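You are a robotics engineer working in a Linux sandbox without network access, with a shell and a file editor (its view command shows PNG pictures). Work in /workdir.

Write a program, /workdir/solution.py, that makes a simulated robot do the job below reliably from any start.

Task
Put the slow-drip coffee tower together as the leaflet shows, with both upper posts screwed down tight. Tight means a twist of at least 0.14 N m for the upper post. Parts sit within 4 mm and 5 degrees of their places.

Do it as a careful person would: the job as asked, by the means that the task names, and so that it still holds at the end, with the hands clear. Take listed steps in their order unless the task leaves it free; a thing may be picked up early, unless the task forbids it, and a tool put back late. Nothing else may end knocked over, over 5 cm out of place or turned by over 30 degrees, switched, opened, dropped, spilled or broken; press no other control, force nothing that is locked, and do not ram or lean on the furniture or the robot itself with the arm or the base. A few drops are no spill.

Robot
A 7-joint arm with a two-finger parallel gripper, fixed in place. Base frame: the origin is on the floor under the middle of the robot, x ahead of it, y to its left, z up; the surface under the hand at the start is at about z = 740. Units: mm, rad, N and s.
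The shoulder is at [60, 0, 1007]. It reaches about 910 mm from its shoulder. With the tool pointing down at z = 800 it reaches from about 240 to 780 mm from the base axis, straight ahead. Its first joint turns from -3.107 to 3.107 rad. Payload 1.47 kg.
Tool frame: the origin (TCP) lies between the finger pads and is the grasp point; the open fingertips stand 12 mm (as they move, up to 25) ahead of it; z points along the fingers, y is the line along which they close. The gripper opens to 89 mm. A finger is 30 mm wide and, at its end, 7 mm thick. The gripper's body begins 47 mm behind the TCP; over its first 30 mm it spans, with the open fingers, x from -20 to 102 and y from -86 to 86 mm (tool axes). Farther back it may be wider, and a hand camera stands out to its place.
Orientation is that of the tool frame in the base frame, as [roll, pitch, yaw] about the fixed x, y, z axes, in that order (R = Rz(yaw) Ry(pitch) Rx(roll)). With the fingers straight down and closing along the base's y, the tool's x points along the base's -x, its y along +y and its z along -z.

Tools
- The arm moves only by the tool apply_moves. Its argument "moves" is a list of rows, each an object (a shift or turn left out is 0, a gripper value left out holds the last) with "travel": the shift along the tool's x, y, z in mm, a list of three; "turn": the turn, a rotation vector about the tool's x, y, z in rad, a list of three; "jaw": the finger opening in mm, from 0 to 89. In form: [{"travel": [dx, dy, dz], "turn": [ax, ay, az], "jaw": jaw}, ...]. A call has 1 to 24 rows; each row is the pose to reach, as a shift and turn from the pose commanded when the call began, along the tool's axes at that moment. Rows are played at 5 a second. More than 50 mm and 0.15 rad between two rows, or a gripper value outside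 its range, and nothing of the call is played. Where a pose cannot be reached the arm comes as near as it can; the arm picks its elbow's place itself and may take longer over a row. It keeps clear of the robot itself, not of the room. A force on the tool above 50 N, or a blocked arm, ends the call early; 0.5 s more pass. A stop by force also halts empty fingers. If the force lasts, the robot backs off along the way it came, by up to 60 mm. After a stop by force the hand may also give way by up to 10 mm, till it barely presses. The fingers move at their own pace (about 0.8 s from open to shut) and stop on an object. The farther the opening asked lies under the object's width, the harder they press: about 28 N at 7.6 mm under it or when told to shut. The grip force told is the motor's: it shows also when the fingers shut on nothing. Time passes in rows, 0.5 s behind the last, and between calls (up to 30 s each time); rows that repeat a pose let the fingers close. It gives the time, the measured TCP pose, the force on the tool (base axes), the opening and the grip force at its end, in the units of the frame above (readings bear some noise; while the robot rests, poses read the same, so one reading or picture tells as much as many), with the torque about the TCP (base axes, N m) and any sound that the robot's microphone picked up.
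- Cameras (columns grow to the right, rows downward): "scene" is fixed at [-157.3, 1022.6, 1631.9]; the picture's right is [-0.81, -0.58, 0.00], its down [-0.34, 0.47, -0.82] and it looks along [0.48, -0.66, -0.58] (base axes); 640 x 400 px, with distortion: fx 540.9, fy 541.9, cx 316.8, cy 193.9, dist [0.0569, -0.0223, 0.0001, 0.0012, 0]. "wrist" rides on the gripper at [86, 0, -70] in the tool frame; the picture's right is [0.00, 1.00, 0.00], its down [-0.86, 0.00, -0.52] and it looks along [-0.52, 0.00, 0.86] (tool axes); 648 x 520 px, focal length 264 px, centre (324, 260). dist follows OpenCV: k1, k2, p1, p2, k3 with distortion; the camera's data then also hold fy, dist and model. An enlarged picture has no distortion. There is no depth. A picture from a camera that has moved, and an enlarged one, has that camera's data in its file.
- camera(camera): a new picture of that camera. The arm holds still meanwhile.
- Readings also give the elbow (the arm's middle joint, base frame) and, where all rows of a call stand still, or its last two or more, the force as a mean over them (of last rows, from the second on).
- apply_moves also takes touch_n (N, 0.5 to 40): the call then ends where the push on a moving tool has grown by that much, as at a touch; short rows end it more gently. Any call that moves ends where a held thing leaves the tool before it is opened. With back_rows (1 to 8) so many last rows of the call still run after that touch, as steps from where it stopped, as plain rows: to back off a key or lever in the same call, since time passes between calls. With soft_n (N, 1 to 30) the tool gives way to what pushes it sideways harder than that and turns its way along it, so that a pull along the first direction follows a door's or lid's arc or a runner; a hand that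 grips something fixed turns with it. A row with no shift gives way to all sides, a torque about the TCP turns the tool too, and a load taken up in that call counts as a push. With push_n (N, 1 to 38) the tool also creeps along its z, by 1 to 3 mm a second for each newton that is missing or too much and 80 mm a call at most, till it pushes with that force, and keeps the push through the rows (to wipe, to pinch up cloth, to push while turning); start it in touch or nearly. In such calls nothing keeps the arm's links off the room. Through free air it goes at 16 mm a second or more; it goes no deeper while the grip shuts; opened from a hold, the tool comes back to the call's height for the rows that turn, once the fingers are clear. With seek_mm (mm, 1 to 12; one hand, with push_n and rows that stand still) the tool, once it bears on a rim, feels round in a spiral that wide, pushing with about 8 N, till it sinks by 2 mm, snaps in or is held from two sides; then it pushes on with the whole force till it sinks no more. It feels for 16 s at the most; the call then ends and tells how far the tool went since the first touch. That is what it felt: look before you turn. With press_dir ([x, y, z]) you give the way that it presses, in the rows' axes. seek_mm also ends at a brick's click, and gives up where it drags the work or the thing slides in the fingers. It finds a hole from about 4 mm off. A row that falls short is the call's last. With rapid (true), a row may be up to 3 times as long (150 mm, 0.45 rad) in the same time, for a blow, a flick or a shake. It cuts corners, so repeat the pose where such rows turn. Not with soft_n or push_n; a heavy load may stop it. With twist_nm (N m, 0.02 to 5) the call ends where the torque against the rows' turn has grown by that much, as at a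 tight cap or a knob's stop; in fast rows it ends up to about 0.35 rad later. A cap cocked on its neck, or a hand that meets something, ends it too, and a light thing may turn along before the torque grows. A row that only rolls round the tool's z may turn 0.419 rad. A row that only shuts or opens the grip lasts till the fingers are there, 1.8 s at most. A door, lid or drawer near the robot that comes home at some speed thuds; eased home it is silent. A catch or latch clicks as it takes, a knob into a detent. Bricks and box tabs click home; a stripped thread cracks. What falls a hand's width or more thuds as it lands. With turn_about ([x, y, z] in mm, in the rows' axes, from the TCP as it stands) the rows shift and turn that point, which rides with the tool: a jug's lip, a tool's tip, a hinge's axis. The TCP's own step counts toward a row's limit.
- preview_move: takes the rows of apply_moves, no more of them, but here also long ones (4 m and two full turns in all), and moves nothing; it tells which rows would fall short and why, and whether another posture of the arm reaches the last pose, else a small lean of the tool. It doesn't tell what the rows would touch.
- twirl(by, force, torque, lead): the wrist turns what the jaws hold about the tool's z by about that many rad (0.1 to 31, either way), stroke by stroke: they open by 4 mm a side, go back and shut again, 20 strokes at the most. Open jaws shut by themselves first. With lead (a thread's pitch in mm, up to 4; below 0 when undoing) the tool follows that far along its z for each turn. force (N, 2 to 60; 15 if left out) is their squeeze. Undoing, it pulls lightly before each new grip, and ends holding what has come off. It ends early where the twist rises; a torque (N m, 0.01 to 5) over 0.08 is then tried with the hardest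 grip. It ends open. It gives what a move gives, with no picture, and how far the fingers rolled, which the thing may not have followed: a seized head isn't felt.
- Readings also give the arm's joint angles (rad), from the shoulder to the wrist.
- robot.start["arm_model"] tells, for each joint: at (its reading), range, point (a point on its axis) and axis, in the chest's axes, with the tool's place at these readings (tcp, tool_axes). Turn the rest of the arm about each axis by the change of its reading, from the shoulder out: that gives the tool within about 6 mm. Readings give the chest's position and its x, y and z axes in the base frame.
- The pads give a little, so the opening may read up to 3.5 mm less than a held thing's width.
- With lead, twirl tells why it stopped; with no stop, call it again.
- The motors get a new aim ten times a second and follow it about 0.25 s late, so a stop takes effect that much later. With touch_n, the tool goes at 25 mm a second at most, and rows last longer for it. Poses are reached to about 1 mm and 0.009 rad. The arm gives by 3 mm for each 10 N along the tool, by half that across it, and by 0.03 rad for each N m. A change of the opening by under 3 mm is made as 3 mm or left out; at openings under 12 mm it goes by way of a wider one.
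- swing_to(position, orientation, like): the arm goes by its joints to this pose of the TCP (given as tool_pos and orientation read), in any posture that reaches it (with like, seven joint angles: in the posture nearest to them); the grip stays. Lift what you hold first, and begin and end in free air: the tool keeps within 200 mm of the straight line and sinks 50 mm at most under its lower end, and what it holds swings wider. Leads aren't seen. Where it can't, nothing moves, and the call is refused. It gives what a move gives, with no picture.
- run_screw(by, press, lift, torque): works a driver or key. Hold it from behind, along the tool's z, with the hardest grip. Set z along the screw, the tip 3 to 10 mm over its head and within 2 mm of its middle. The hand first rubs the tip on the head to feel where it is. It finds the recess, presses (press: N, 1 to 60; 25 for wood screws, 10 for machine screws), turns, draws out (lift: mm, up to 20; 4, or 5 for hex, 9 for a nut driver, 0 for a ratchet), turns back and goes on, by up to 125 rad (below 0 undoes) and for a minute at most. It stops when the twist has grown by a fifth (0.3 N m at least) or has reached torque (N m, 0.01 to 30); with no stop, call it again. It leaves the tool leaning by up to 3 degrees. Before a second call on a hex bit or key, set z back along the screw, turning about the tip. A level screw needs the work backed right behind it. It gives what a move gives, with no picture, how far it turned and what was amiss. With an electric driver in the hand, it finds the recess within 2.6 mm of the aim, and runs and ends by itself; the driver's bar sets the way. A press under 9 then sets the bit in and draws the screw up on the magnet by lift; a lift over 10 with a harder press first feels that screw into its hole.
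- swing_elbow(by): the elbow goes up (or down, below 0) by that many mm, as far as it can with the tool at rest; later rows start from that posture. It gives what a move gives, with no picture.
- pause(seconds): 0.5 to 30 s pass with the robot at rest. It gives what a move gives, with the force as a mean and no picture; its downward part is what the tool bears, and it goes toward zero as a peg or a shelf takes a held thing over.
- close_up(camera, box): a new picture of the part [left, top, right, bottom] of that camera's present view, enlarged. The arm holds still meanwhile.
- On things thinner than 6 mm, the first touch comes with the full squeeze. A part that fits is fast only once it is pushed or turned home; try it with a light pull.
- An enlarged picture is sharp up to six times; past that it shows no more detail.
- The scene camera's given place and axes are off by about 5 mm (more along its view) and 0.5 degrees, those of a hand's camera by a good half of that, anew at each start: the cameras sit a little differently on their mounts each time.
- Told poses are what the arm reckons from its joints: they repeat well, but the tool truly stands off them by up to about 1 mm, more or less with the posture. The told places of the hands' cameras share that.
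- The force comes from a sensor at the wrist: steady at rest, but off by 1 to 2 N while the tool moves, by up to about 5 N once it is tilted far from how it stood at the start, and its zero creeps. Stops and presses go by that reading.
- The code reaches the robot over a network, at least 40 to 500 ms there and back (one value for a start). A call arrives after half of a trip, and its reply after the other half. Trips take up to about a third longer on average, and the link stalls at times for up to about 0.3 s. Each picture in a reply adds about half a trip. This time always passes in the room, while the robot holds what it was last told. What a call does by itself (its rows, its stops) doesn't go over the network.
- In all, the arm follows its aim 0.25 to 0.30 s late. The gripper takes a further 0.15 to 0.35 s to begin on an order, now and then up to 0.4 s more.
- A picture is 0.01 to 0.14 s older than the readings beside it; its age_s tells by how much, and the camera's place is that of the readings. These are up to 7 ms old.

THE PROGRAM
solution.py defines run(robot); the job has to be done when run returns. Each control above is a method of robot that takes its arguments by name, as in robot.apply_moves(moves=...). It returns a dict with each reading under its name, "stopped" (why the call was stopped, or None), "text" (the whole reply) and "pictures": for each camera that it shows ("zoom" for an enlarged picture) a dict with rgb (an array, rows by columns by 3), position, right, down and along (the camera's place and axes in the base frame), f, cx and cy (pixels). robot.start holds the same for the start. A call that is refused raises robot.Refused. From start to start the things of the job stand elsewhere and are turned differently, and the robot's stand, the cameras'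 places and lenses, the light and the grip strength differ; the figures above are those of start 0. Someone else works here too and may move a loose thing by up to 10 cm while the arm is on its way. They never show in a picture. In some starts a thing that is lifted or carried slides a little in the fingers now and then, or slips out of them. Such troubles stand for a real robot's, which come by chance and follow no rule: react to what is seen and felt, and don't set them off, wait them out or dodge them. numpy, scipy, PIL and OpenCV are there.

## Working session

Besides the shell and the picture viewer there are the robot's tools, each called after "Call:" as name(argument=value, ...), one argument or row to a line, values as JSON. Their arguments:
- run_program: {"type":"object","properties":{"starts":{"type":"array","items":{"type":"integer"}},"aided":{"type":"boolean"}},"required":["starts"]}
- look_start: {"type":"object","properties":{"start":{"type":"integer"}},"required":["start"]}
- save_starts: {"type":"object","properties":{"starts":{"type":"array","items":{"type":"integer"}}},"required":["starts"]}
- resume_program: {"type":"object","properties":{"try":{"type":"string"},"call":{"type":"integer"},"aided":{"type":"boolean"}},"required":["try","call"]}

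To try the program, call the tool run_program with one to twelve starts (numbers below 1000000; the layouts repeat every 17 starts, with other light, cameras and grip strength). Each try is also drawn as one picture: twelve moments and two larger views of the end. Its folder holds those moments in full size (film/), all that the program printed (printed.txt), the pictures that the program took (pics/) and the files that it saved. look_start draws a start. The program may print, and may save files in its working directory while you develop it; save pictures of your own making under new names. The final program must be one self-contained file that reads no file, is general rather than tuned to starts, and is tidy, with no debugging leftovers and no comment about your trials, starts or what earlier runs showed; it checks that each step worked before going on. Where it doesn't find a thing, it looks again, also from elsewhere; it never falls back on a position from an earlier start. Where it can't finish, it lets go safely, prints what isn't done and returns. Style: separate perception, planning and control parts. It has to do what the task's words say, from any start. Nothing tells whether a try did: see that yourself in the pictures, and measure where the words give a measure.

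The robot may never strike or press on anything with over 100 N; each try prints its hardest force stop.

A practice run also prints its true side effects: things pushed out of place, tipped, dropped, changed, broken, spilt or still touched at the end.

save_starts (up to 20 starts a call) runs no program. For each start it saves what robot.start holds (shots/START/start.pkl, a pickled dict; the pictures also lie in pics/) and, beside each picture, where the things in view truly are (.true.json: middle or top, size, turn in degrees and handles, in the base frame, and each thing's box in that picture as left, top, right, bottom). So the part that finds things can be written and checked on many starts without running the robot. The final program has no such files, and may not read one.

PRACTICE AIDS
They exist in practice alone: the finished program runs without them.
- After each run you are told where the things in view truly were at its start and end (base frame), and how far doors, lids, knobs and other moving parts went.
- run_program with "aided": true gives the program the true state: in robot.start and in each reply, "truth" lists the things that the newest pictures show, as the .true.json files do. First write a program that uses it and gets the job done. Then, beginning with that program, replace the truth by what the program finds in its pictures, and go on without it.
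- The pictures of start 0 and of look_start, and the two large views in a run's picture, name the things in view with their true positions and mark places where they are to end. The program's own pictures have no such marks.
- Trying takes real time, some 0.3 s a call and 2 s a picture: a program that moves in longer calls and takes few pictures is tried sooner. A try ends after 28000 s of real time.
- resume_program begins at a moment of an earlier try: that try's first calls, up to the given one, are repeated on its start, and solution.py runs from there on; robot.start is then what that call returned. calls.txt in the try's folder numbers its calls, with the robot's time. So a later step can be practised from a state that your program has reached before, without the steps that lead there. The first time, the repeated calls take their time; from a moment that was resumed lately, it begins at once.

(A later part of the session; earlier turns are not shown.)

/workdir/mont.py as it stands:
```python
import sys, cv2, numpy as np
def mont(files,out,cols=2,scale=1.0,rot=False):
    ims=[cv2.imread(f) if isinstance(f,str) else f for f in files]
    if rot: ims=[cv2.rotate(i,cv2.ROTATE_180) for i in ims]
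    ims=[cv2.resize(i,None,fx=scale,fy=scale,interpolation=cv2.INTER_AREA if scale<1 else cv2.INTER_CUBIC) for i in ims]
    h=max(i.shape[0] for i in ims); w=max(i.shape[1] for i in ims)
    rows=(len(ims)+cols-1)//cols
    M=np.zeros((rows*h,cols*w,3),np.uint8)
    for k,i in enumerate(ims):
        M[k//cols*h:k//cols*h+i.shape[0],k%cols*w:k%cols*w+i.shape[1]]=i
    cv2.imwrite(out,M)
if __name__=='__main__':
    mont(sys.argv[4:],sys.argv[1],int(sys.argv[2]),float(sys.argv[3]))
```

Call:
run_program(
  starts=[0],
  aided=true,
)

```text
start 0: the program ran to its end; ended at 16 s after 18 calls; force stops 0; side effects: none; picture: runs/004_start0/film.png
truly, at the start (base frame, mm): tower base middle [522.0, 74.0, 793.0], turned -152.0 degrees; drip server middle [369.0, 248.0, 772.0], turned 34.0 degrees; server funnel middle [365.0, 435.0, 759.0], turned -154.0 degrees; grounds cylinder middle [537.0, 350.0, 786.0], turned -90.0 degrees; drip spreader middle [518.0, 515.0, 753.0], turned -4.0 degrees; drip valve middle [444.0, 293.0, 767.0], turned 88.0 degrees; water globe middle [537.0, 265.0, 790.0], turned -90.0 degrees; globe lid middle [467.0, 350.0, 764.0], turned -90.0 degrees; post finial middle [416.0, 524.0, 752.0], turned 2.0 degrees; tower shelf middle [610.0, 350.0, 762.0], turned -90.0 degrees; drip server middle [370.0, -129.0, 772.0], turned 178.0 degrees; server funnel middle [396.0, -221.0, 759.0], turned 73.0 degrees; grounds cylinder middle [497.0, -412.0, 774.0], turned -32.0 degrees; drip spreader middle [414.0, -403.0, 753.0], turned -67.0 degrees; drip valve middle [428.0, -83.0, 757.0], turned -33.0 degrees; water globe middle [499.0, -94.0, 766.0], turned 63.0 degrees
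truly, at the end (base frame, mm): tower base middle [522.0, 74.0, 793.0], turned -152.0 degrees; drip server middle [369.0, 248.0, 772.0], turned 34.0 degrees; server funnel middle [365.0, 435.0, 759.0], turned -154.0 degrees; grounds cylinder middle [537.0, 350.0, 786.0], turned -90.0 degrees; drip spreader middle [518.0, 515.0, 753.0], turned -4.0 degrees; drip valve middle [444.0, 293.0, 767.0], turned 88.0 degrees; water globe middle [537.0, 265.0, 790.0], turned -90.0 degrees; globe lid middle [467.0, 350.0, 764.0], turned -90.0 degrees; post finial middle [416.0, 524.0, 752.0], turned 2.0 degrees; tower shelf middle [610.0, 350.0, 762.0], turned -90.0 degrees; drip server middle [370.0, -129.0, 772.0], turned 178.0 degrees; server funnel middle [396.0, -221.0, 759.0], turned 73.0 degrees; grounds cylinder middle [497.0, -412.0, 774.0], turned -32.0 degrees; drip spreader middle [414.0, -403.0, 753.0], turned -67.0 degrees; drip valve middle [428.0, -83.0, 757.0], turned -33.0 degrees; water globe middle [499.0, -94.0, 766.0], turned 63.0 degrees
 'yaw': 63.0, 'tilt': 83, 'foot_top_z': [727.0, 805.0]}], 'pictures': {}}
0.5719788074493408 dict_keys(['stopped', 'text', 'taken', 'truth', 'pictures']) taken
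[('tower base', [522.0, 74.0, 793.0]), ('drip server', [369.0, 248.0, 772.0]), ('server funnel', [365.0, 435.0, 759.0]), ('grounds cylinder', [537.0, 350.0, 786.0]), ('drip spreader', [518.0, 515.0, 753.0]), ('drip valve', [444.0, 293.0, 767.0]), ('water globe', [537.0, 265.0, 790.0]), ('globe lid', [467.0, 350.0, 764.0]), ('post finial', [416.0, 524.0, 752.0]), ('tower shelf', [610.0, 350.0, 762.0]), ('drip server', [370.0, -129.0, 772.0]), ('server funnel', [396.0, -221.0, 759.0]), ('grounds cylinder', [497.0, -412.0, 774.0]), ('drip spreader', [414.0, -403.0, 753.0]), ('drip valve', [428.0, -83.0, 757.0]), ('water globe', [499.0, -94.0, 766.0])]
0.5413269996643066 dict_keys(['stopped', 'text', '3.24 times; it has an f, cx and cy of its own', 'truth', 'pictures']) 3.24 times; it has an f, cx and cy of its own
3.8844869136810303 dict_keys(['stopped', 'text', 'time_s', 'tool_pos', 'orientation', 'wrist_force', 'moment', 'opening', 'finger_force', 'joint angles', 'elbow', 'chest position', 'chest axes', 'truth', 'pictures']) time_s: 7.5
tool_pos: [449.7, -250.0, 950.1]
orientation: [-3.141, 0.0, -3.14]
wrist_force: [-0.1, -0.4, 0.2]
moment: [0.05, -0.01, 0.0]
opening: 88.7
finger_force: 0.0
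joint angles: [0.86, 0.714, -1.705, 2.044, 0.74, 1.302, 2.014]
elbow: [221.0, 108.1, 1232.9]
chest position: [-0.1, -0.1, 1006.9]
chest axes: [[1.0, 0.0, 0.0], [0.0, 1.0, 0.0], [0.0, 0.0, 1.0]]
[('tower base', [522.0, 74.0, 793.0]), ('drip server', [369.0, 248.0, 772.0]), ('server funnel', [365.0, 435.0, 759.0]), ('grounds cylinder', [537.0, 350.0, 786.0]), ('drip spreader', [518.0, 515.0, 753.0]), ('drip valve', [444.0, 293.0, 767.0]), ('water globe', [537.0, 265.0, 790.0]), ('globe lid', [467.0, 350.0, 764.0]), ('post finial', [416.0, 524.0, 752.0]), ('tower shelf', [610.0, 350.0, 762.0]), ('drip server', [370.0, -129.0, 772.0]), ('server funnel', [396.0, -221.0, 759.0]), ('grounds cylinder', [497.0, -412.0, 774.0]), ('drip spreader', [414.0, -403.0, 753.0]), ('drip valve', [428.0, -83.0, 757.0]), ('water globe', [499.0, -94.0, 766.0])]
0.9210643768310547 9.0 70.0 0.0 dict_keys([])
0.8442730903625488 10.3 50.0 0.2 dict_keys([])
0.8562886714935303 11.6 29.9 0.1 dict_keys([])
0.9260601997375488 13.1 14.8 0.0 dict_keys([])
0.9588799476623535 14.6 4.1 0.1 dict_keys([])
0.8890345096588135 15.9 0.0 22.9 dict_keys([])
```

```bash
cd /workdir && cut -c1-700 runs/004_start0/printed.txt | head -20; ls runs/004_start0/pics/*.png; P=runs/004_start0/pics; python3 mont.py tmp/a.png 3 0.7 $P/008_wrist.png $P/01[02468]_wrist.png
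```

```text
[('tower base', [522.0, 74.0, 793.0]), ('drip server', [369.0, 248.0, 772.0]), ('server funnel', [365.0, 435.0, 759.0]), ('grounds cylinder', [537.0, 350.0, 786.0]), ('drip spreader', [518.0, 515.0, 753.0]), ('drip valve', [444.0, 293.0, 767.0]), ('water globe', [537.0, 265.0, 790.0]), ('globe lid', [467.0, 350.0, 764.0]), ('post finial', [416.0, 524.0, 752.0]), ('tower shelf', [610.0, 350.0, 762.0]), ('drip server', [370.0, -129.0, 772.0]), ('server funnel', [396.0, -221.0, 759.0]), ('grounds cylinder', [497.0, -412.0, 774.0]), ('drip spreader', [414.0, -403.0, 753.0]), ('drip valve', [428.0, -83.0, 757.0]), ('water globe', [499.0, -94.0, 766.0])]
['Refused', 'start']
0.9875876903533936 dict_keys(['stopped', 'text', 'time_s', 'tool_pos', 'orientation', 'wrist_force', 'moment', 'opening', 'finger_force', 'joint angles', 'elbow', "joints allow a turn about the tool's z of", 'chest position', 'chest axes', 'truth', 'pictures']) dict_keys([]) time_s: 1.4
tool_pos: [416.7, 39.4, 1050.6]
orientation: [3.141, 0.0, 3.14]
wrist_force: [0.3, -0.1, 0.3]
moment: [0.02, 0.04, 0.0]
opening: 88.7
finger_force: 0.1
joint angles: [1.388, -0.806, -0.885, 2.157, -0.592, 1.569, -2.454]
elbow: [65.0, -193.1, 1234.2]
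joints allow a turn about the tool's z of: [6.109, -1.222]
chest position: [-0.1, -0.1, 1006.9]
chest axes: [[1.0, 0.0, 0.0], [0.0, 1.0, 0.0], [0.0, 0.0, 1.0]]
0.25855278968811035 {'stopped': None, 'text': 'would fall short: row 1 (row 1: joint 1 at its end (1 is at the shoulder); short by 177.0 mm and 0.0 rad; no clear posture reaches the last pose from here)', 'would fall short': 'row 1 (row 1: joint 1 at its end (1 is at the shoulder); short by 177.0 mm and 0.0 rad; no clear posture reaches the last pose from here)', 'truth': [{'name': 'tower base', 'centre': [522.0, 74.0, 793.0], 'size': [260.0, 100.0, 106.0], 'yaw': -152.0, 'tilt': 0, 'foot_top_z': [740.0, 846.0]}, {'name': 'drip server', 'centre': [369.0, 248.0, 772.0], 'size': [54.0, 54.0, 45.0], 'yaw': 34.0, 'tilt': 0, 'foot_top_z': [750.0, 795.0]}, {'name': 'server funnel', 'centre': [365.
0.5719788074493408 dict_keys(['stopped', 'text', 'taken', 'truth', 'pictures']) taken
[('tower base', [522.0, 74.0, 793.0]), ('drip server', [369.0, 248.0, 772.0]), ('server funnel', [365.0, 435.0, 759.0]), ('grounds cylinder', [537.0, 350.0, 786.0]), ('drip spreader', [518.0, 515.0, 753.0]), ('drip valve', [444.0, 293.0, 767.0]), ('water globe', [537.0, 265.0, 790.0]), ('globe lid', [467.0, 350.0, 764.0]), ('post finial', [416.0, 524.0, 752.0]), ('tower shelf', [610.0, 350.0, 762.0]), ('drip server', [370.0, -129.0, 772.0]), ('server funnel', [396.0, -221.0, 759.0]), ('grounds cylinder', [497.0, -412.0, 774.0]), ('drip spreader', [414.0, -403.0, 753.0]), ('drip valve', [428.0, -83.0, 757.0]), ('water globe', [499.0, -94.0, 766.0])]
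0.5413269996643066 dict_keys(['stopped', 'text', '3.24 times; it has an f, cx and cy of its own', 'truth', 'pictures']) 3.24 times; it has an f, cx and cy of its own
3.8844869136810303 dict_keys(['stopped', 'text', 'time_s', 'tool_pos', 'orientation', 'wrist_force', 'moment', 'opening', 'finger_force', 'joint angles', 'elbow', 'chest position', 'chest axes', 'truth', 'pictures']) time_s: 7.5
tool_pos: [449.7, -250.0, 950.1]
runs/004_start0/pics/000_scene.png
runs/004_start0/pics/000_wrist.png
runs/004_start0/pics/003_wrist.png
runs/004_start0/pics/004_zoom.png
runs/004_start0/pics/007_wrist.png
runs/004_start0/pics/009_wrist.png
runs/004_start0/pics/011_wrist.png
runs/004_start0/pics/013_wrist.png
runs/004_start0/pics/016_wrist.png
runs/004_start0/pics/018_wrist.png
runs/004_start0/pics/020_wrist.png[ WARN:0@0.008] global loadsave.cpp:275 findDecoder imread_('runs/004_start0/pics/008_wrist.png'): can't open/read file: check file path/integrity
Traceback (most recent call last):
  File "/workdir/mont.py", line 13, in <module>
    mont(sys.argv[4:],sys.argv[1],int(sys.argv[2]),float(sys.argv[3]))
    ~~~~^^^^^^^^^^^^^^^^^^^^^^^^^^^^^^^^^^^^^^^^^^^^^^^^^^^^^^^^^^^^^^
  File "/workdir/mont.py", line 5, in mont
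    ims=[cv2.resize(i,None,fx=scale,fy=scale,interpolation=cv2.INTER_AREA if scale<1 else cv2.INTER_CUBIC) for i in ims]
         ~~~~~~~~~~^^^^^^^^^^^^^^^^^^^^^^^^^^^^^^^^^^^^^^^^^^^^^^^^^^^^^^^^^^^^^^^^^^^^^^^^^^^^^^^^^^^^^^^
cv2.error: OpenCV(4.12.0) /io/opencv/modules/imgproc/src/resize.cpp:4208: error: (-215:Assertion failed) !ssize.empty() in function 'resize'
```

View /workdir/tmp/a.png

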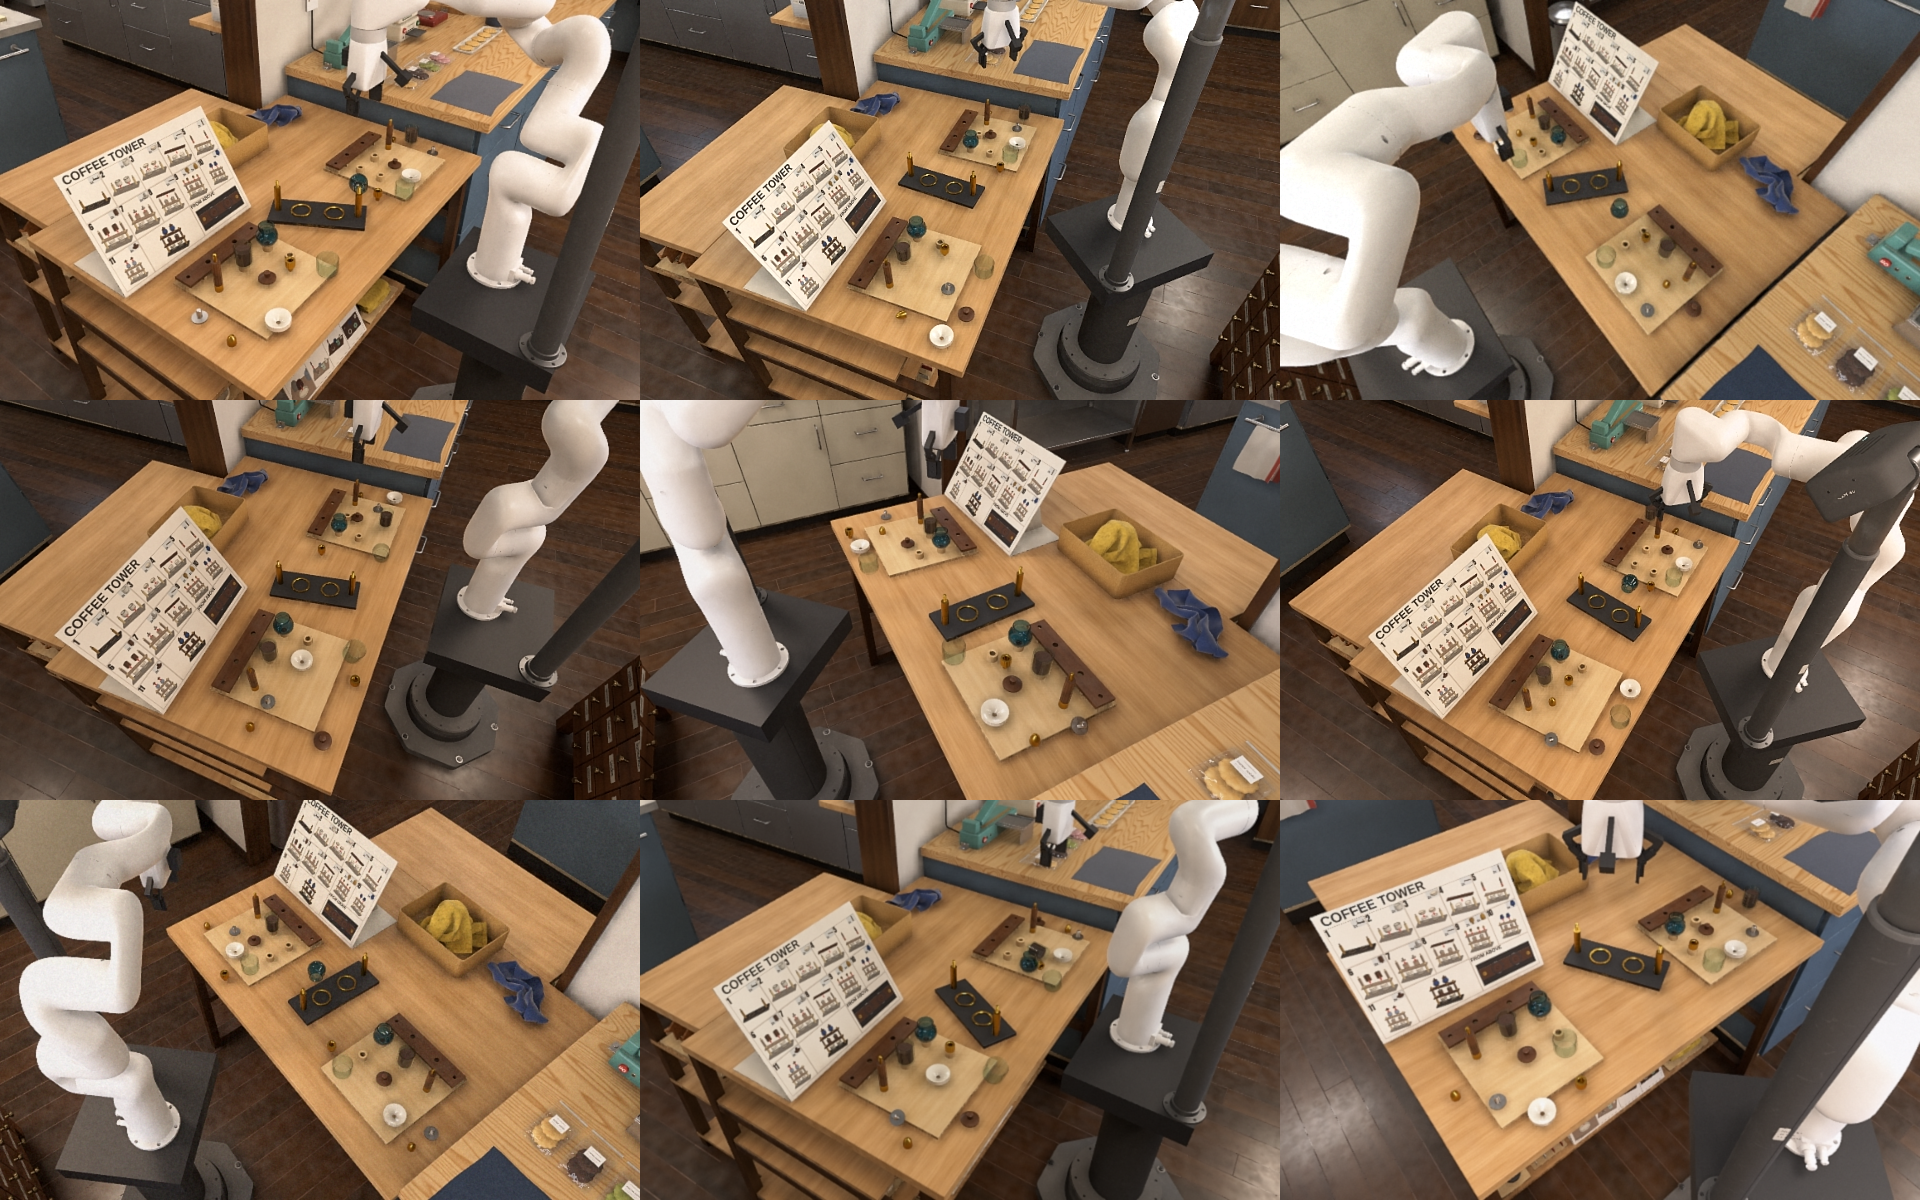

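```bash
cd /workdir
python3 - <<'EOF'
import pickle,numpy as np
from scipy.spatial.transform import Rotation as Rot
np.set_printoptions(precision=3,suppress=True,linewidth=160)
for s in range(17):
    d=pickle.load(open(f'shots/{s}/start.pkl','rb'))
    R=Rot.from_euler('xyz',d['orientation']).as_matrix(); w=d['pictures']['wrist']
    print(s,R.T@(w['position']-d['tool_pos']),R.T@w['right'],R.T@w['along'],np.array(d['joint angles']))
EOF
cat > devlib.py <<'EOF'
import numpy as np, time, json
from scipy.spatial.transform import Rotation as Rot
np.set_printoptions(precision=2,suppress=True,linewidth=160)
def rot(v): return Rot.from_rotvec(v).as_matrix()
def rvec(R): return Rot.from_matrix(R).as_rotvec()
def unit(v): v=np.asarray(v,float); return v/np.linalg.norm(v)
def down(yaw):
    """tool pointing down, camera side at heading yaw+pi"""
    return rot([0,0,yaw])@np.diag([-1.,1,-1])
class Kin:
    def __init__(s,start):
        m=start['arm_model']; C=np.array(start['chest axes']).T; c=np.array(start['chest position'])
        s.at=np.array(m['at']); s.rng=np.array(m['range'])
        s.pt=np.array(m['point'])@C.T+c; s.ax=np.array([unit(a) for a in np.array(m['axis'])@C.T])
        s.tcp=np.array(start['tool_pos']); s.R=Rot.from_euler('xyz',start['orientation']).as_matrix()
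    def fk(s,q):
        R=np.eye(3); t=np.zeros(3); P=[];A=[]
        for i in range(7):
            P.append(R@s.pt[i]+t); A.append(R@s.ax[i])
            Ri=rot(s.ax[i]*(q[i]-s.at[i])); t=t+R@(s.pt[i]-Ri@s.pt[i]); R=R@Ri
        return R@s.tcp+t,R@s.R,np.array(P),np.array(A)
    def ik(s,p,R,q0=None):
        if q0 is None:
            q0=np.array([np.arctan2(p[1],p[0]-60),0.2,0,1.3,0,1.1,0])
            _,R0,_,_=s.fk(q0); d=R0.T@R; q0[6]=np.arctan2(d[1,0]-d[0,1],d[0,0]+d[1,1])
        q=np.array(q0,float)
        for it in range(100):
            pp,RR,P,A=s.fk(q)
            e=np.r_[(p-pp)/300,rvec(R@RR.T)]
            if np.linalg.norm(e)<1e-4: return q
            J=np.r_[np.cross(A,pp-P).T/300,A.T]
            dq=J.T@np.linalg.solve(J@J.T+1e-3*np.eye(6),e)
            q=np.clip(q+dq*min(1,0.3/np.abs(dq).max()),s.rng[:,0]+.03,s.rng[:,1]-.03)
        return None
class Arm:
    def __init__(s,robot):
        s.r=robot; s.kin=Kin(robot.start) if 'arm_model' in robot.start else None; s.note(robot.start); s.jaw=89
    def note(s,r):
        s.last=r; s.p=np.array(r['tool_pos']); s.R=Rot.from_euler('xyz',r['orientation']).as_matrix(); s.q=np.array(r['joint angles'])
        if r['stopped']: print('  STOP',r['stopped'])
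        return r
    def swing(s,p,R,like=None):
        q=s.kin.ik(np.array(p,float),R) if like is None else like
        kw={} if q is None else dict(like=[float(x) for x in q])
        return s.note(s.r.swing_to(position=[float(x) for x in p],orientation=[float(x) for x in Rot.from_matrix(R).as_euler('xyz')],**kw))
    def move(s,p,R=None,jaw=None,step=45,**kw):
        R=s.R if R is None else R
        while True:
            d=s.R.T@(np.array(p)-s.p); w=rvec(s.R.T@R)
            n=int(max(1,np.ceil(np.linalg.norm(d)/step),np.ceil(np.linalg.norm(w)/.14)))
            rows=[dict(travel=list(d*i/n),turn=list(w*i/n),**({} if jaw is None else {'jaw':jaw})) for i in range(1,min(n,24)+1)]
            r=s.note(s.r.apply_moves(moves=rows,**kw))
            if n<=24 or r['stopped']: return r
    def grip(s,jaw):
        return s.note(s.r.apply_moves(moves=[dict(jaw=jaw)]))
def proj(c,P):
    d=np.atleast_2d(P)-c['position']; z=d@c['along']
    return np.c_[c['cx']+c['f']*(d@c['right'])/z,c['cy']+c['f']*(d@c['down'])/z]
def zoom(robot,name,cam,P,rad):
    u,v=proj(cam,np.array(P,float))[0]; z=(np.array(P)-cam['position'])@cam['along']; h=cam['f']*rad/z
    H,W=cam['rgb'].shape[:2]; w=h*W/H
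    return robot.close_up(camera=name,box=[float(max(0,u-w)),float(max(0,v-h)),float(min(W,u+w)),float(min(H,v+h))])['pictures']['zoom']
EOF
cat > exp.py <<'EOF'
import cv2
def save(name,c,a):
    cv2.imwrite(name+'.png',c['rgb'][...,::-1])
    json.dump({**{k:np.array(v).tolist() for k,v in c.items() if k!='rgb'},'p':a.p.tolist(),'R':a.R.tolist(),'opening':a.last['opening']},open(name+'.json','w'))
def run(robot):
    a=Arm(robot); sc=robot.start['pictures']['scene']
    a.swing([420,200,1100],down(0.4)); print(a.q)
    S=np.array([260,470,1080.]); v=unit(sc['position']-S)
    z=unit(np.array([0,0,-1.])-v*v[2]*-1); Rs=np.c_[v,np.cross(z,v),z]
    def tip(o): return 12+13*np.sqrt(max(0,1-(o/89)**2))
    def show(name,rad,off,views):
        for k,(R) in enumerate(views):
            a.swing(S,R) if k==0 else a.move(S,R)
            save(f'{name}_{k}',zoom(robot,'scene',sc,S+R@[0,0,off],rad),a)
    Rf=Rs@rot([0,0,np.pi])
    for k,R in enumerate([Rf,Rf@rot([0,0,1.5708])]):
        a.swing(S,R); print(a.q)
        save(f'hand_{k}',zoom(robot,'scene',sc,S+R@[20,0,-110],190),a)
        for j in (89,70,50,30,15,0):
            a.grip(j); save(f'hand_{k}_{j}',zoom(robot,'scene',sc,S+R@[10,0,-25],65),a)
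            if k==0: save(f'wr_{j}',robot.camera(camera='wrist')['pictures']['wrist'],a)
        a.grip(89)
    parts=[('funnel',365,435,750,18,56,8,0),('finial',416,524,740,25,20,8,0),('spreader',518,515,740,26,12,12,0),('post',537,435,750,105,20,72,0),
           ('cyl',537,350,752,68,44,52,1.5708),('lid',467,350,750,28,13,18,1.5708),('server',369,248,750,45,54,30,0),('valve',444,293,750,34,25,24,1.0),('globe',537,265,756,68,53,28,1.0)]
    for name,x,y,z0,h,w,tz,yaw in parts:
        R=down(yaw); a.swing([x,y,1000],R); a.grip(min(89,w+25))
        g=np.array([x,y,z0+tz+tip(w)])
        a.move(g+[0,0,70],R)
        c=robot.camera(camera='wrist')['pictures']['wrist']; save(f'{name}_pre',zoom(robot,'wrist',c,[x,y,z0+h/2],h/2+15),a)
        a.move(g,R,step=20); a.move(g,R); a.grip(0); print(name,a.last['opening'],a.last['finger_force'],a.last['wrist_force'],a.p-g)
        a.move([x,y,1000],R); print('  lifted',a.last['opening'],a.last['wrist_force'])
        c=robot.camera(camera='wrist')['pictures']['wrist']; save(f'{name}_hand',c,a)
        off=g[2]-z0-h/2
        save(f'{name}_handz',zoom(robot,'wrist',c,a.p+a.R@[0,0,off],max(h,w)/2+8),a)
        show(name,max(h,w)/2+12,off,[Rf,Rf@rot([0,-0.6,0])])
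        a.swing([x,y,1000],R); a.move(g+[0,0,15],R); a.move(g+[0,0,15],R); a.move(g-[0,0,1],R,touch_n=4); a.grip(min(89,w+25)); a.move([x,y,1000],R)
EOF
cat devlib.py exp.py > solution.py
```

```text
0 [ 85.6    -0.095 -70.1  ] [0.001 1.    0.   ] [-0.517  0.     0.856] [ 1.41  -0.777 -0.848  2.039 -0.557  1.663 -2.468]
1 [ 85.2    -0.008 -70.4  ] [-0.001  1.    -0.001] [-0.518  0.     0.855] [ 0.449  0.021  0.086  1.614 -0.002  1.506 -2.608]
2 [ 85.659  -0.339 -70.472] [0.    1.    0.001] [-0.516 -0.001  0.856] [ 1.021 -0.344 -0.386  2.046 -0.127  1.415 -2.464]
3 [ 85.94    0.091 -70.128] [ 0.002  1.    -0.   ] [-0.519  0.001  0.855] [-1.009 -0.195  0.668  1.895  0.122  1.403  2.77 ]
4 [ 85.6    -0.222 -70.2  ] [ 0.     1.    -0.001] [-0.518  0.001  0.855] [ 0.916  0.063  0.012  1.611  0.     1.466 -2.213]
5 [ 85.5    -0.009 -70.4  ] [ 0.001  1.    -0.001] [-0.516  0.001  0.856] [ 0.759 -0.22  -0.105  1.913 -0.023  1.447 -2.482]
6 [ 85.7    -0.107 -70.4  ] [ 0.002  1.    -0.001] [-0.518  0.002  0.855] [ 1.587 -0.147  0.019  1.784  0.002  1.504 -1.538]
7 [ 85.9    -0.006 -70.1  ] [ 0.002  1.    -0.001] [-0.518  0.002  0.856] [-0.684 -0.239  0.145  2.011  0.035  1.367  2.592]
8 [ 85.601  -0.304 -70.3  ] [-0.001  1.    -0.001] [-0.516  0.001  0.856] [ 1.     0.084 -0.002  1.506 -0.002  1.552 -2.147]
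9 [ 85.6    -0.179 -70.5  ] [-0.001  1.    -0.001] [-0.518  0.     0.856] [ 1.4   -0.113  0.014  1.969  0.002  1.285 -1.73 ]
10 [ 85.501  -0.222 -70.5  ] [ 0.001  1.    -0.   ] [-0.517  0.     0.856] [ 1.48  -0.255  0.007  2.049  0.002  1.346 -1.656]
11 [ 85.841  -0.122 -70.329] [ 0.001  1.    -0.001] [-0.518  0.002  0.855] [ 1.656 -0.567 -1.042  2.089 -0.49   1.388 -2.356]
12 [ 85.499  -0.183 -70.501] [-0.     1.     0.001] [-0.515 -0.001  0.857] [ 1.447 -0.813 -0.838  2.124 -0.569  1.62  -2.379]
13 [ 85.5     0.265 -70.6  ] [-0.001  1.    -0.002] [-0.516  0.001  0.856] [ 1.037 -0.234  0.014  1.815  0.003  1.56  -2.093]
14 [ 85.9    -0.006 -70.4  ] [-0.  1.  0.] [-0.518 -0.     0.856] [ 0.576  0.016  0.045  1.819 -0.002  1.306 -2.52 ]
15 [ 85.8    -0.593 -70.4  ] [ 0.001  1.    -0.001] [-0.517  0.002  0.856] [ 0.709  0.03   0.033  1.742  0.     1.37  -2.4  ]
16 [ 85.859   0.025 -70.572] [-0.  1.  0.] [-0.518 -0.     0.856] [ 1.646 -0.518 -1.155  1.932 -0.476  1.45  -2.538]
```

Call:
run_program(
  starts=[0],
)

```text
start 0: the program crashed; ended at 76 s after 70 calls; force stops 0; side effects: drip finial is still touched; picture: runs/005_start0/film.png
truly, at the start (base frame, mm): tower base middle [522.0, 74.0, 793.0], turned -152.0 degrees; drip server middle [369.0, 248.0, 772.0], turned 34.0 degrees; server funnel middle [365.0, 435.0, 759.0], turned -154.0 degrees; grounds cylinder middle [537.0, 350.0, 786.0], turned -90.0 degrees; drip spreader middle [518.0, 515.0, 753.0], turned -4.0 degrees; drip valve middle [444.0, 293.0, 767.0], turned 88.0 degrees; water globe middle [537.0, 265.0, 790.0], turned -90.0 degrees; globe lid middle [467.0, 350.0, 764.0], turned -90.0 degrees; post finial middle [416.0, 524.0, 752.0], turned 2.0 degrees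; tower shelf middle [610.0, 350.0, 762.0], turned -90.0 degrees; drip server middle [370.0, -129.0, 772.0], turned 178.0 degrees; server funnel middle [396.0, -221.0, 759.0], turned 73.0 degrees; grounds cylinder middle [497.0, -412.0, 774.0], turned -32.0 degrees; drip spreader middle [414.0, -403.0, 753.0], turned -67.0 degrees; drip valve middle [428.0, -83.0, 757.0], turned -33.0 degrees; water globe middle [499.0, -94.0, 766.0], turned 63.0 degrees
truly, at the end (base frame, mm): tower base middle [522.0, 74.0, 793.0], turned -152.0 degrees; drip server middle [369.0, 248.0, 772.0], turned 34.0 degrees; server funnel middle [365.0, 434.0, 759.0], turned -154.0 degrees; grounds cylinder middle [537.0, 350.0, 786.0], turned -90.0 degrees; drip spreader middle [518.0, 515.0, 753.0], turned -4.0 degrees; drip valve middle [444.0, 293.0, 767.0], turned 88.0 degrees; water globe middle [537.0, 265.0, 790.0], turned -90.0 degrees; globe lid middle [467.0, 350.0, 764.0], turned -90.0 degrees; post finial middle [417.0, 522.0, 980.0], turned 2.0 degrees; tower shelf middle [610.0, 350.0, 762.0], turned -90.0 degrees; drip server middle [370.0, -129.0, 772.0], turned 178.0 degrees; server funnel middle [396.0, -221.0, 759.0], turned 73.0 degrees; grounds cylinder middle [497.0, -412.0, 774.0], turned -32.0 degrees; drip spreader middle [414.0, -403.0, 753.0], turned -67.0 degrees; drip valve middle [428.0, -83.0, 757.0], turned -33.0 degrees; water globe middle [499.0, -94.0, 766.0], turned 63.0 degrees
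[ 1.78 -0.49 -0.98  1.87 -0.4   1.56 -2.68]
[ 1.07 -0.07 -0.15  1.96  0.7   1.16  1.59]
[ 2.61 -0.86 -1.28  1.99 -0.33  0.99 -2.4 ]
funnel 55.6 27.9 [0.0, 0.1, 0.4] [0.1 0.5 0.1]
  lifted 55.6 [-0.1, -0.1, -0.5]
  STOP stopped in row 1: the force on the tool changed by as much as was asked; the commanded pose now lies on the row's line, as far along as the tool got
finial 20.1 28.5 [-0.3, 0.0, -0.1] [-0.4   0.4   0.43]
  lifted 20.1 [-0.1, -0.4, -0.2]
Traceback (most recent call last):
  File "solution.py", line 97, in run
    show(name,max(h,w)/2+12,off,[Rf,Rf@rot([0,-0.6,0])])
    ~~~~^^^^^^^^^^^^^^^^^^^^^^^^^^^^^^^^^^^^^^^^^^^^^^^^
  File "solution.py", line 75, in show
    a.swing(S,R) if k==0 else a.move(S,R)
    ~~~~~~~^^^^^
  File "solution.py", line 45, in swing
    return s.note(s.r.swing_to(position=[float(x) for x in p],orientation=[float(x) for x in Rot.from_matrix(R).as_euler('xyz')],**kw))
                  ~~~~~~~~~~~~^^^^^^^^^^^^^^^^^^^^^^^^^^^^^^^^^^^^^^^^^^^^^^^^^^^^^^^^^^^^^^^^^^^^^^^^^^^^^^^^^^^^^^^^^^^^^^^^^^^^^^^^
Refused: it found no way there; nothing moved
```

```bash
cd /workdir && ls runs/005_start0 runs/005_start0/*/ | grep -v json | head -70 | tr '\n' ' '; cd runs/005_start0; D=$(dirname $(find . -name hand_0.png)); python3 ../../mont.py ../../tmp/a.png 3 1 $D/hand_0.png $D/hand_0_89.png $D/hand_0_15.png $D/hand_1.png $D/hand_1_89.png $D/hand_1_15.png $D/funnel_0.png $D/funnel_1.png $D/funnel_handz.png
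```

```text
runs/005_start0: calls.txt film film.png finial_hand.png finial_handz.png finial_pre.png funnel_0.png funnel_1.png funnel_hand.png funnel_handz.png funnel_pre.png hand_0.png hand_0_0.png hand_0_15.png hand_0_30.png hand_0_50.png hand_0_70.png hand_0_89.png hand_1.png hand_1_0.png hand_1_15.png hand_1_30.png hand_1_50.png hand_1_70.png hand_1_89.png pics printed.txt solution.py wr_0.png wr_15.png wr_30.png wr_50.png wr_70.png wr_89.png  runs/005_start0/film/: 00_0s.png 01_8s.png 02_14s.png 03_24s.png 04_30s.png 05_37s.png 06_44s.png 07_51s.png 08_58s.png 09_69s.png 10_75s.png 11_76s.png  runs/005_start0/pics/: 000_scene.png 000_wrist.png 004_zoom.png 006_zoom.png 007_wrist.png 009_zoom.png 010_wrist.png 012_zoom.png 013_wrist.png 016_zoom.png 017_wrist.png 019_zoom.png 020_wrist.png 022_zoom.png 023_wrist.png 028_zoom.png 030_zoom.png 032_zoom.png 034_zoom.png 
```

View /workdir/tmp/a.png

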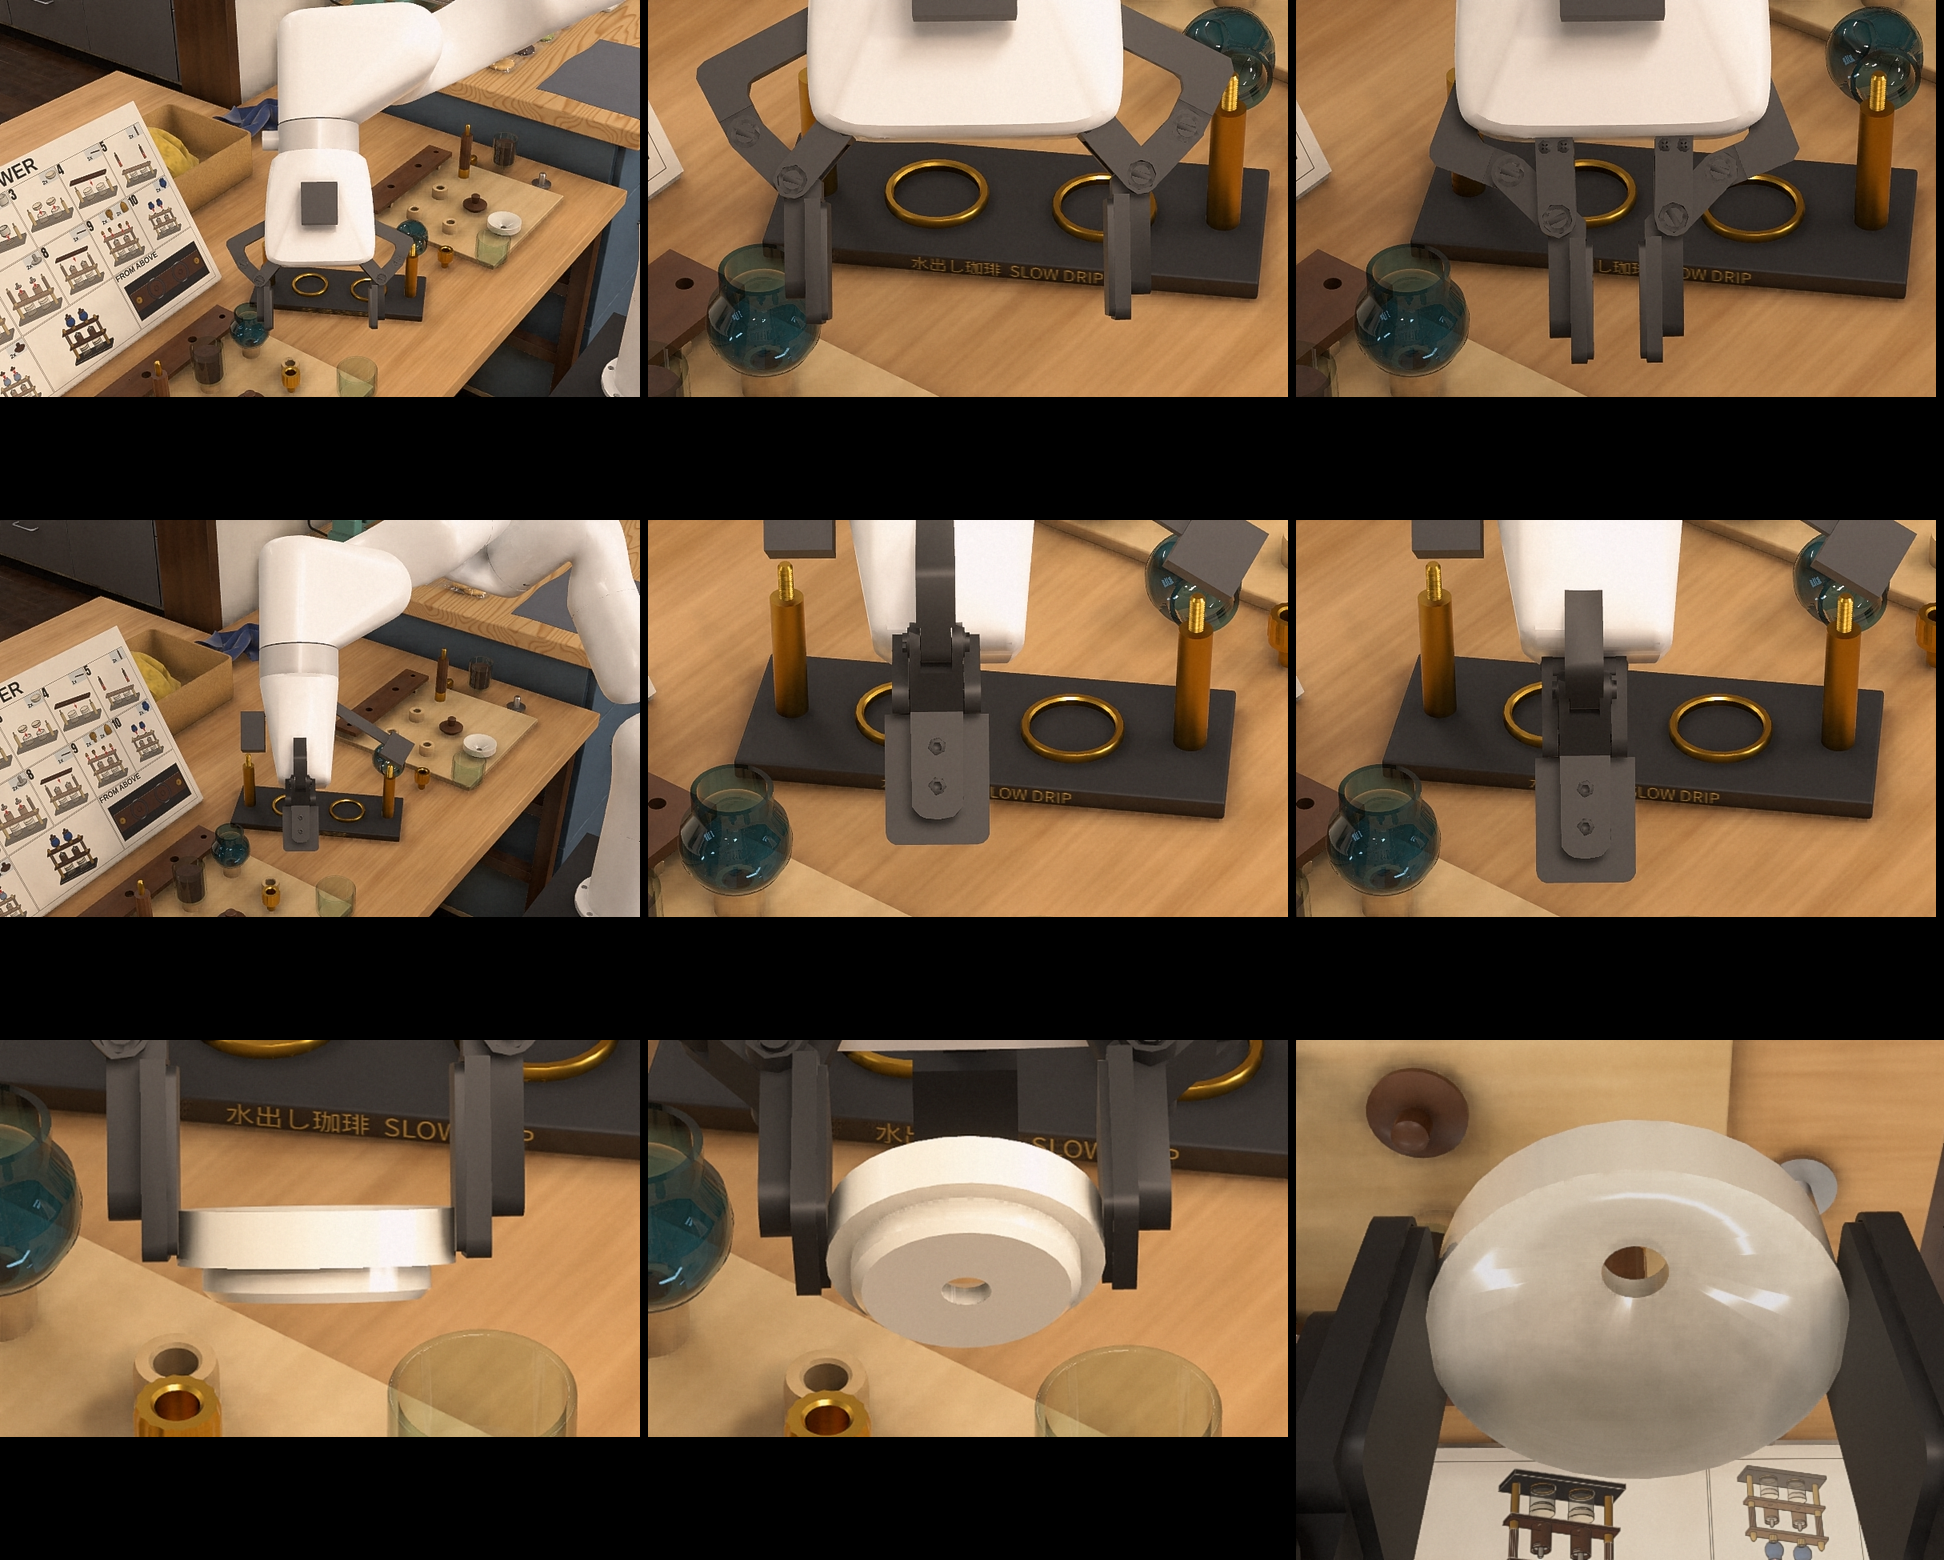

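```bash
cd /workdir && mkdir -p geo && cp runs/005_start0/{hand*,wr_*,funnel*} geo/ && python3 - <<'EOF'
s=open('exp.py').read()
a=s.index("    for k,R in enumerate([Rf,Rf@rot([0,0,1.5708])]):"); b=s.index("    parts=")
s=s[:a]+s[b:]
s=s.replace("('funnel',365,435,750,18,56,8,0),","")
s=s.replace("R=down(yaw); a.swing([x,y,1000],R)","R=down(yaw); a.swing([x,y,1000],R)")
s=s.replace("'finial',416,524,740,25,20,8,0","'finial',416,524,740,25,20,8,3.14").replace("26,12,12,0)","26,12,12,3.14)").replace("20,72,0)","20,72,3.14)").replace("1.5708),('lid'","3.14),('lid'").replace("18,1.5708)","18,3.14)").replace("54,30,0)","54,30,3.14)").replace("24,1.0)","24,2.5)").replace("28,1.0)","28,3.14)")
open('exp.py','w').write(s)
s=open('devlib.py').read()
s=s.replace("""        return s.note(s.r.swing_to(position=[float(x) for x in p],orientation=[float(x) for x in Rot.from_matrix(R).as_euler('xyz')],**kw))""",
"""        for k in (kw,{}):
            try: return s.note(s.r.swing_to(position=[float(x) for x in p],orientation=[float(x) for x in Rot.from_matrix(R).as_euler('xyz')],**k))
            except s.r.Refused as e: print('refused',e,k)
        return s.move(p,R)""")
open('devlib.py','w').write(s)
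EOF
cat devlib.py exp.py > solution.py
```

```text
(no output)
```

Call:
run_program(
  starts=[0],
  aided=true,
)

```text
start 0: the program ran to its end; ended at 207 s after 175 calls; force stops 0; side effects: none; picture: runs/006_start0/film.png
truly, at the start (base frame, mm): tower base middle [522.0, 74.0, 793.0], turned -152.0 degrees; drip server middle [369.0, 248.0, 772.0], turned 34.0 degrees; server funnel middle [365.0, 435.0, 759.0], turned -154.0 degrees; grounds cylinder middle [537.0, 350.0, 786.0], turned -90.0 degrees; drip spreader middle [518.0, 515.0, 753.0], turned -4.0 degrees; drip valve middle [444.0, 293.0, 767.0], turned 88.0 degrees; water globe middle [537.0, 265.0, 790.0], turned -90.0 degrees; globe lid middle [467.0, 350.0, 764.0], turned -90.0 degrees; post finial middle [416.0, 524.0, 752.0], turned 2.0 degrees; tower shelf middle [610.0, 350.0, 762.0], turned -90.0 degrees; drip server middle [370.0, -129.0, 772.0], turned 178.0 degrees; server funnel middle [396.0, -221.0, 759.0], turned 73.0 degrees; grounds cylinder middle [497.0, -412.0, 774.0], turned -32.0 degrees; drip spreader middle [414.0, -403.0, 753.0], turned -67.0 degrees; drip valve middle [428.0, -83.0, 757.0], turned -33.0 degrees; water globe middle [499.0, -94.0, 766.0], turned 63.0 degrees
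truly, at the end (base frame, mm): tower base middle [522.0, 74.0, 793.0], turned -152.0 degrees; drip server middle [368.0, 248.0, 772.0], turned 34.0 degrees; server funnel middle [365.0, 435.0, 759.0], turned -154.0 degrees; grounds cylinder middle [536.0, 350.0, 786.0], turned -90.0 degrees; drip spreader middle [518.0, 515.0, 753.0], turned -4.0 degrees; drip valve middle [444.0, 293.0, 767.0], turned 87.0 degrees; water globe middle [537.0, 265.0, 790.0], turned -90.0 degrees; globe lid middle [467.0, 350.0, 764.0], turned -90.0 degrees; post finial middle [416.0, 523.0, 752.0], turned 2.0 degrees; tower shelf middle [610.0, 350.0, 762.0], turned -90.0 degrees; drip server middle [370.0, -129.0, 772.0], turned 178.0 degrees; server funnel middle [396.0, -221.0, 759.0], turned 73.0 degrees; grounds cylinder middle [497.0, -412.0, 774.0], turned -32.0 degrees; drip spreader middle [414.0, -403.0, 753.0], turned -67.0 degrees; drip valve middle [428.0, -83.0, 757.0], turned -33.0 degrees; water globe middle [499.0, -94.0, 766.0], turned 63.0 degrees
[ 1.78 -0.48 -0.98  1.87 -0.4   1.56 -2.68]
finial 20.1 27.9 [-0.3, 0.0, 0.3] [-0.6  -0.8  -0.87]
  lifted 20.1 [0.4, 0.4, 0.5]
refused it found no way there; nothing moved {}
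refused it found no way there; nothing moved {}
spreader 12.1 28.4 [0.1, -0.3, 0.3] [ 0.2  -0.4   0.42]
  lifted 12.1 [0.0, -0.2, 0.2]
refused it found no way there; nothing moved {'like': [1.00029155818679, -0.07463079623756227, -0.08324376841378359, 1.9552280880013229, 0.7070835195727382, 1.1608546777396835, 1.5815066982775823]}
refused it found no way there; nothing moved {}
refused it found no way there; nothing moved {}
refused it found no way there; nothing moved {}
post 20.1 27.9 [-0.5, 0.0, 0.5] [ 0.3  -0.6   0.23]
  lifted 20.1 [-0.4, -0.1, -0.2]
cyl 44.0 27.3 [0.0, -0.1, 0.1] [ 0.5 -0.6 -0.7]
  lifted 44.0 [0.1, 0.0, -0.4]
lid 14.8 27.4 [-0.4, -0.3, 0.4] [0.1  0.5  0.14]
  lifted 14.8 [-0.2, 0.0, -0.7]
server 54.1 27.4 [-0.6, -0.2, 0.6] [0.2  0.2  0.27]
  lifted 54.1 [-0.3, -0.4, -0.4]
  STOP stopped in row 1: the force on the tool changed by as much as was asked; the commanded pose now lies on the row's line, as far along as the tool got
valve 24.5 27.4 [0.0, -0.1, 0.2] [0.4  0.5  0.32]
  lifted 24.5 [-0.2, 0.0, -1.0]
globe 54.7 27.8 [-0.3, 0.0, 0.6] [-0.4   0.4   1.06]
  lifted 54.7 [-0.1, -0.1, 0.2]
  STOP stopped in row 1: the force on the tool changed by as much as was asked; the commanded pose now lies on the row's line, as far along as the tool got
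```

```bash
cd /workdir && cp runs/006_start0/*_*.{png,json} geo/; python3 - <<'EOF'
import cv2, json, numpy as np
from mont import mont
# side views with mm grid
ims=[]
for n in 'funnel finial spreader post cyl lid server valve globe'.split():
    im=cv2.imread(f'geo/{n}_0.png'); c=json.load(open(f'geo/{n}_0.json'))
    z=(np.array(c['p'])-c['position'])@np.array(c['along']); print(n,'px/mm',c['f']/z, im.shape)
    ims.append(im)
mont(ims,'tmp/a.png',3)
mont([f'geo/{n}_1.png' for n in 'funnel finial spreader post cyl lid server valve globe'.split()],'tmp/b.png',3)
mont([f'geo/{n}_handz.png' for n in 'funnel finial spreader post cyl lid server valve globe'.split()],'tmp/c.png',3,0.8)
mont([f'geo/{n}_pre.png' for n in 'funnel finial spreader post cyl lid server valve globe'.split()],'tmp/d.png',3,0.8)
EOF
```

```text
funnel px/mm 4.9680705250159045 (397, 640, 3)
finial px/mm 8.126867997076205 (397, 640, 3)
spreader px/mm 7.961676190889474 (397, 640, 3)
post px/mm 3.079933958441912 (397, 640, 3)
cyl px/mm 4.310347800707764 (397, 640, 3)
lid px/mm 7.644369594339656 (397, 640, 3)
server px/mm 5.099676057665514 (397, 640, 3)
valve px/mm 6.8397142194579175 (397, 640, 3)
globe px/mm 4.329118888366608 (397, 640, 3)
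```

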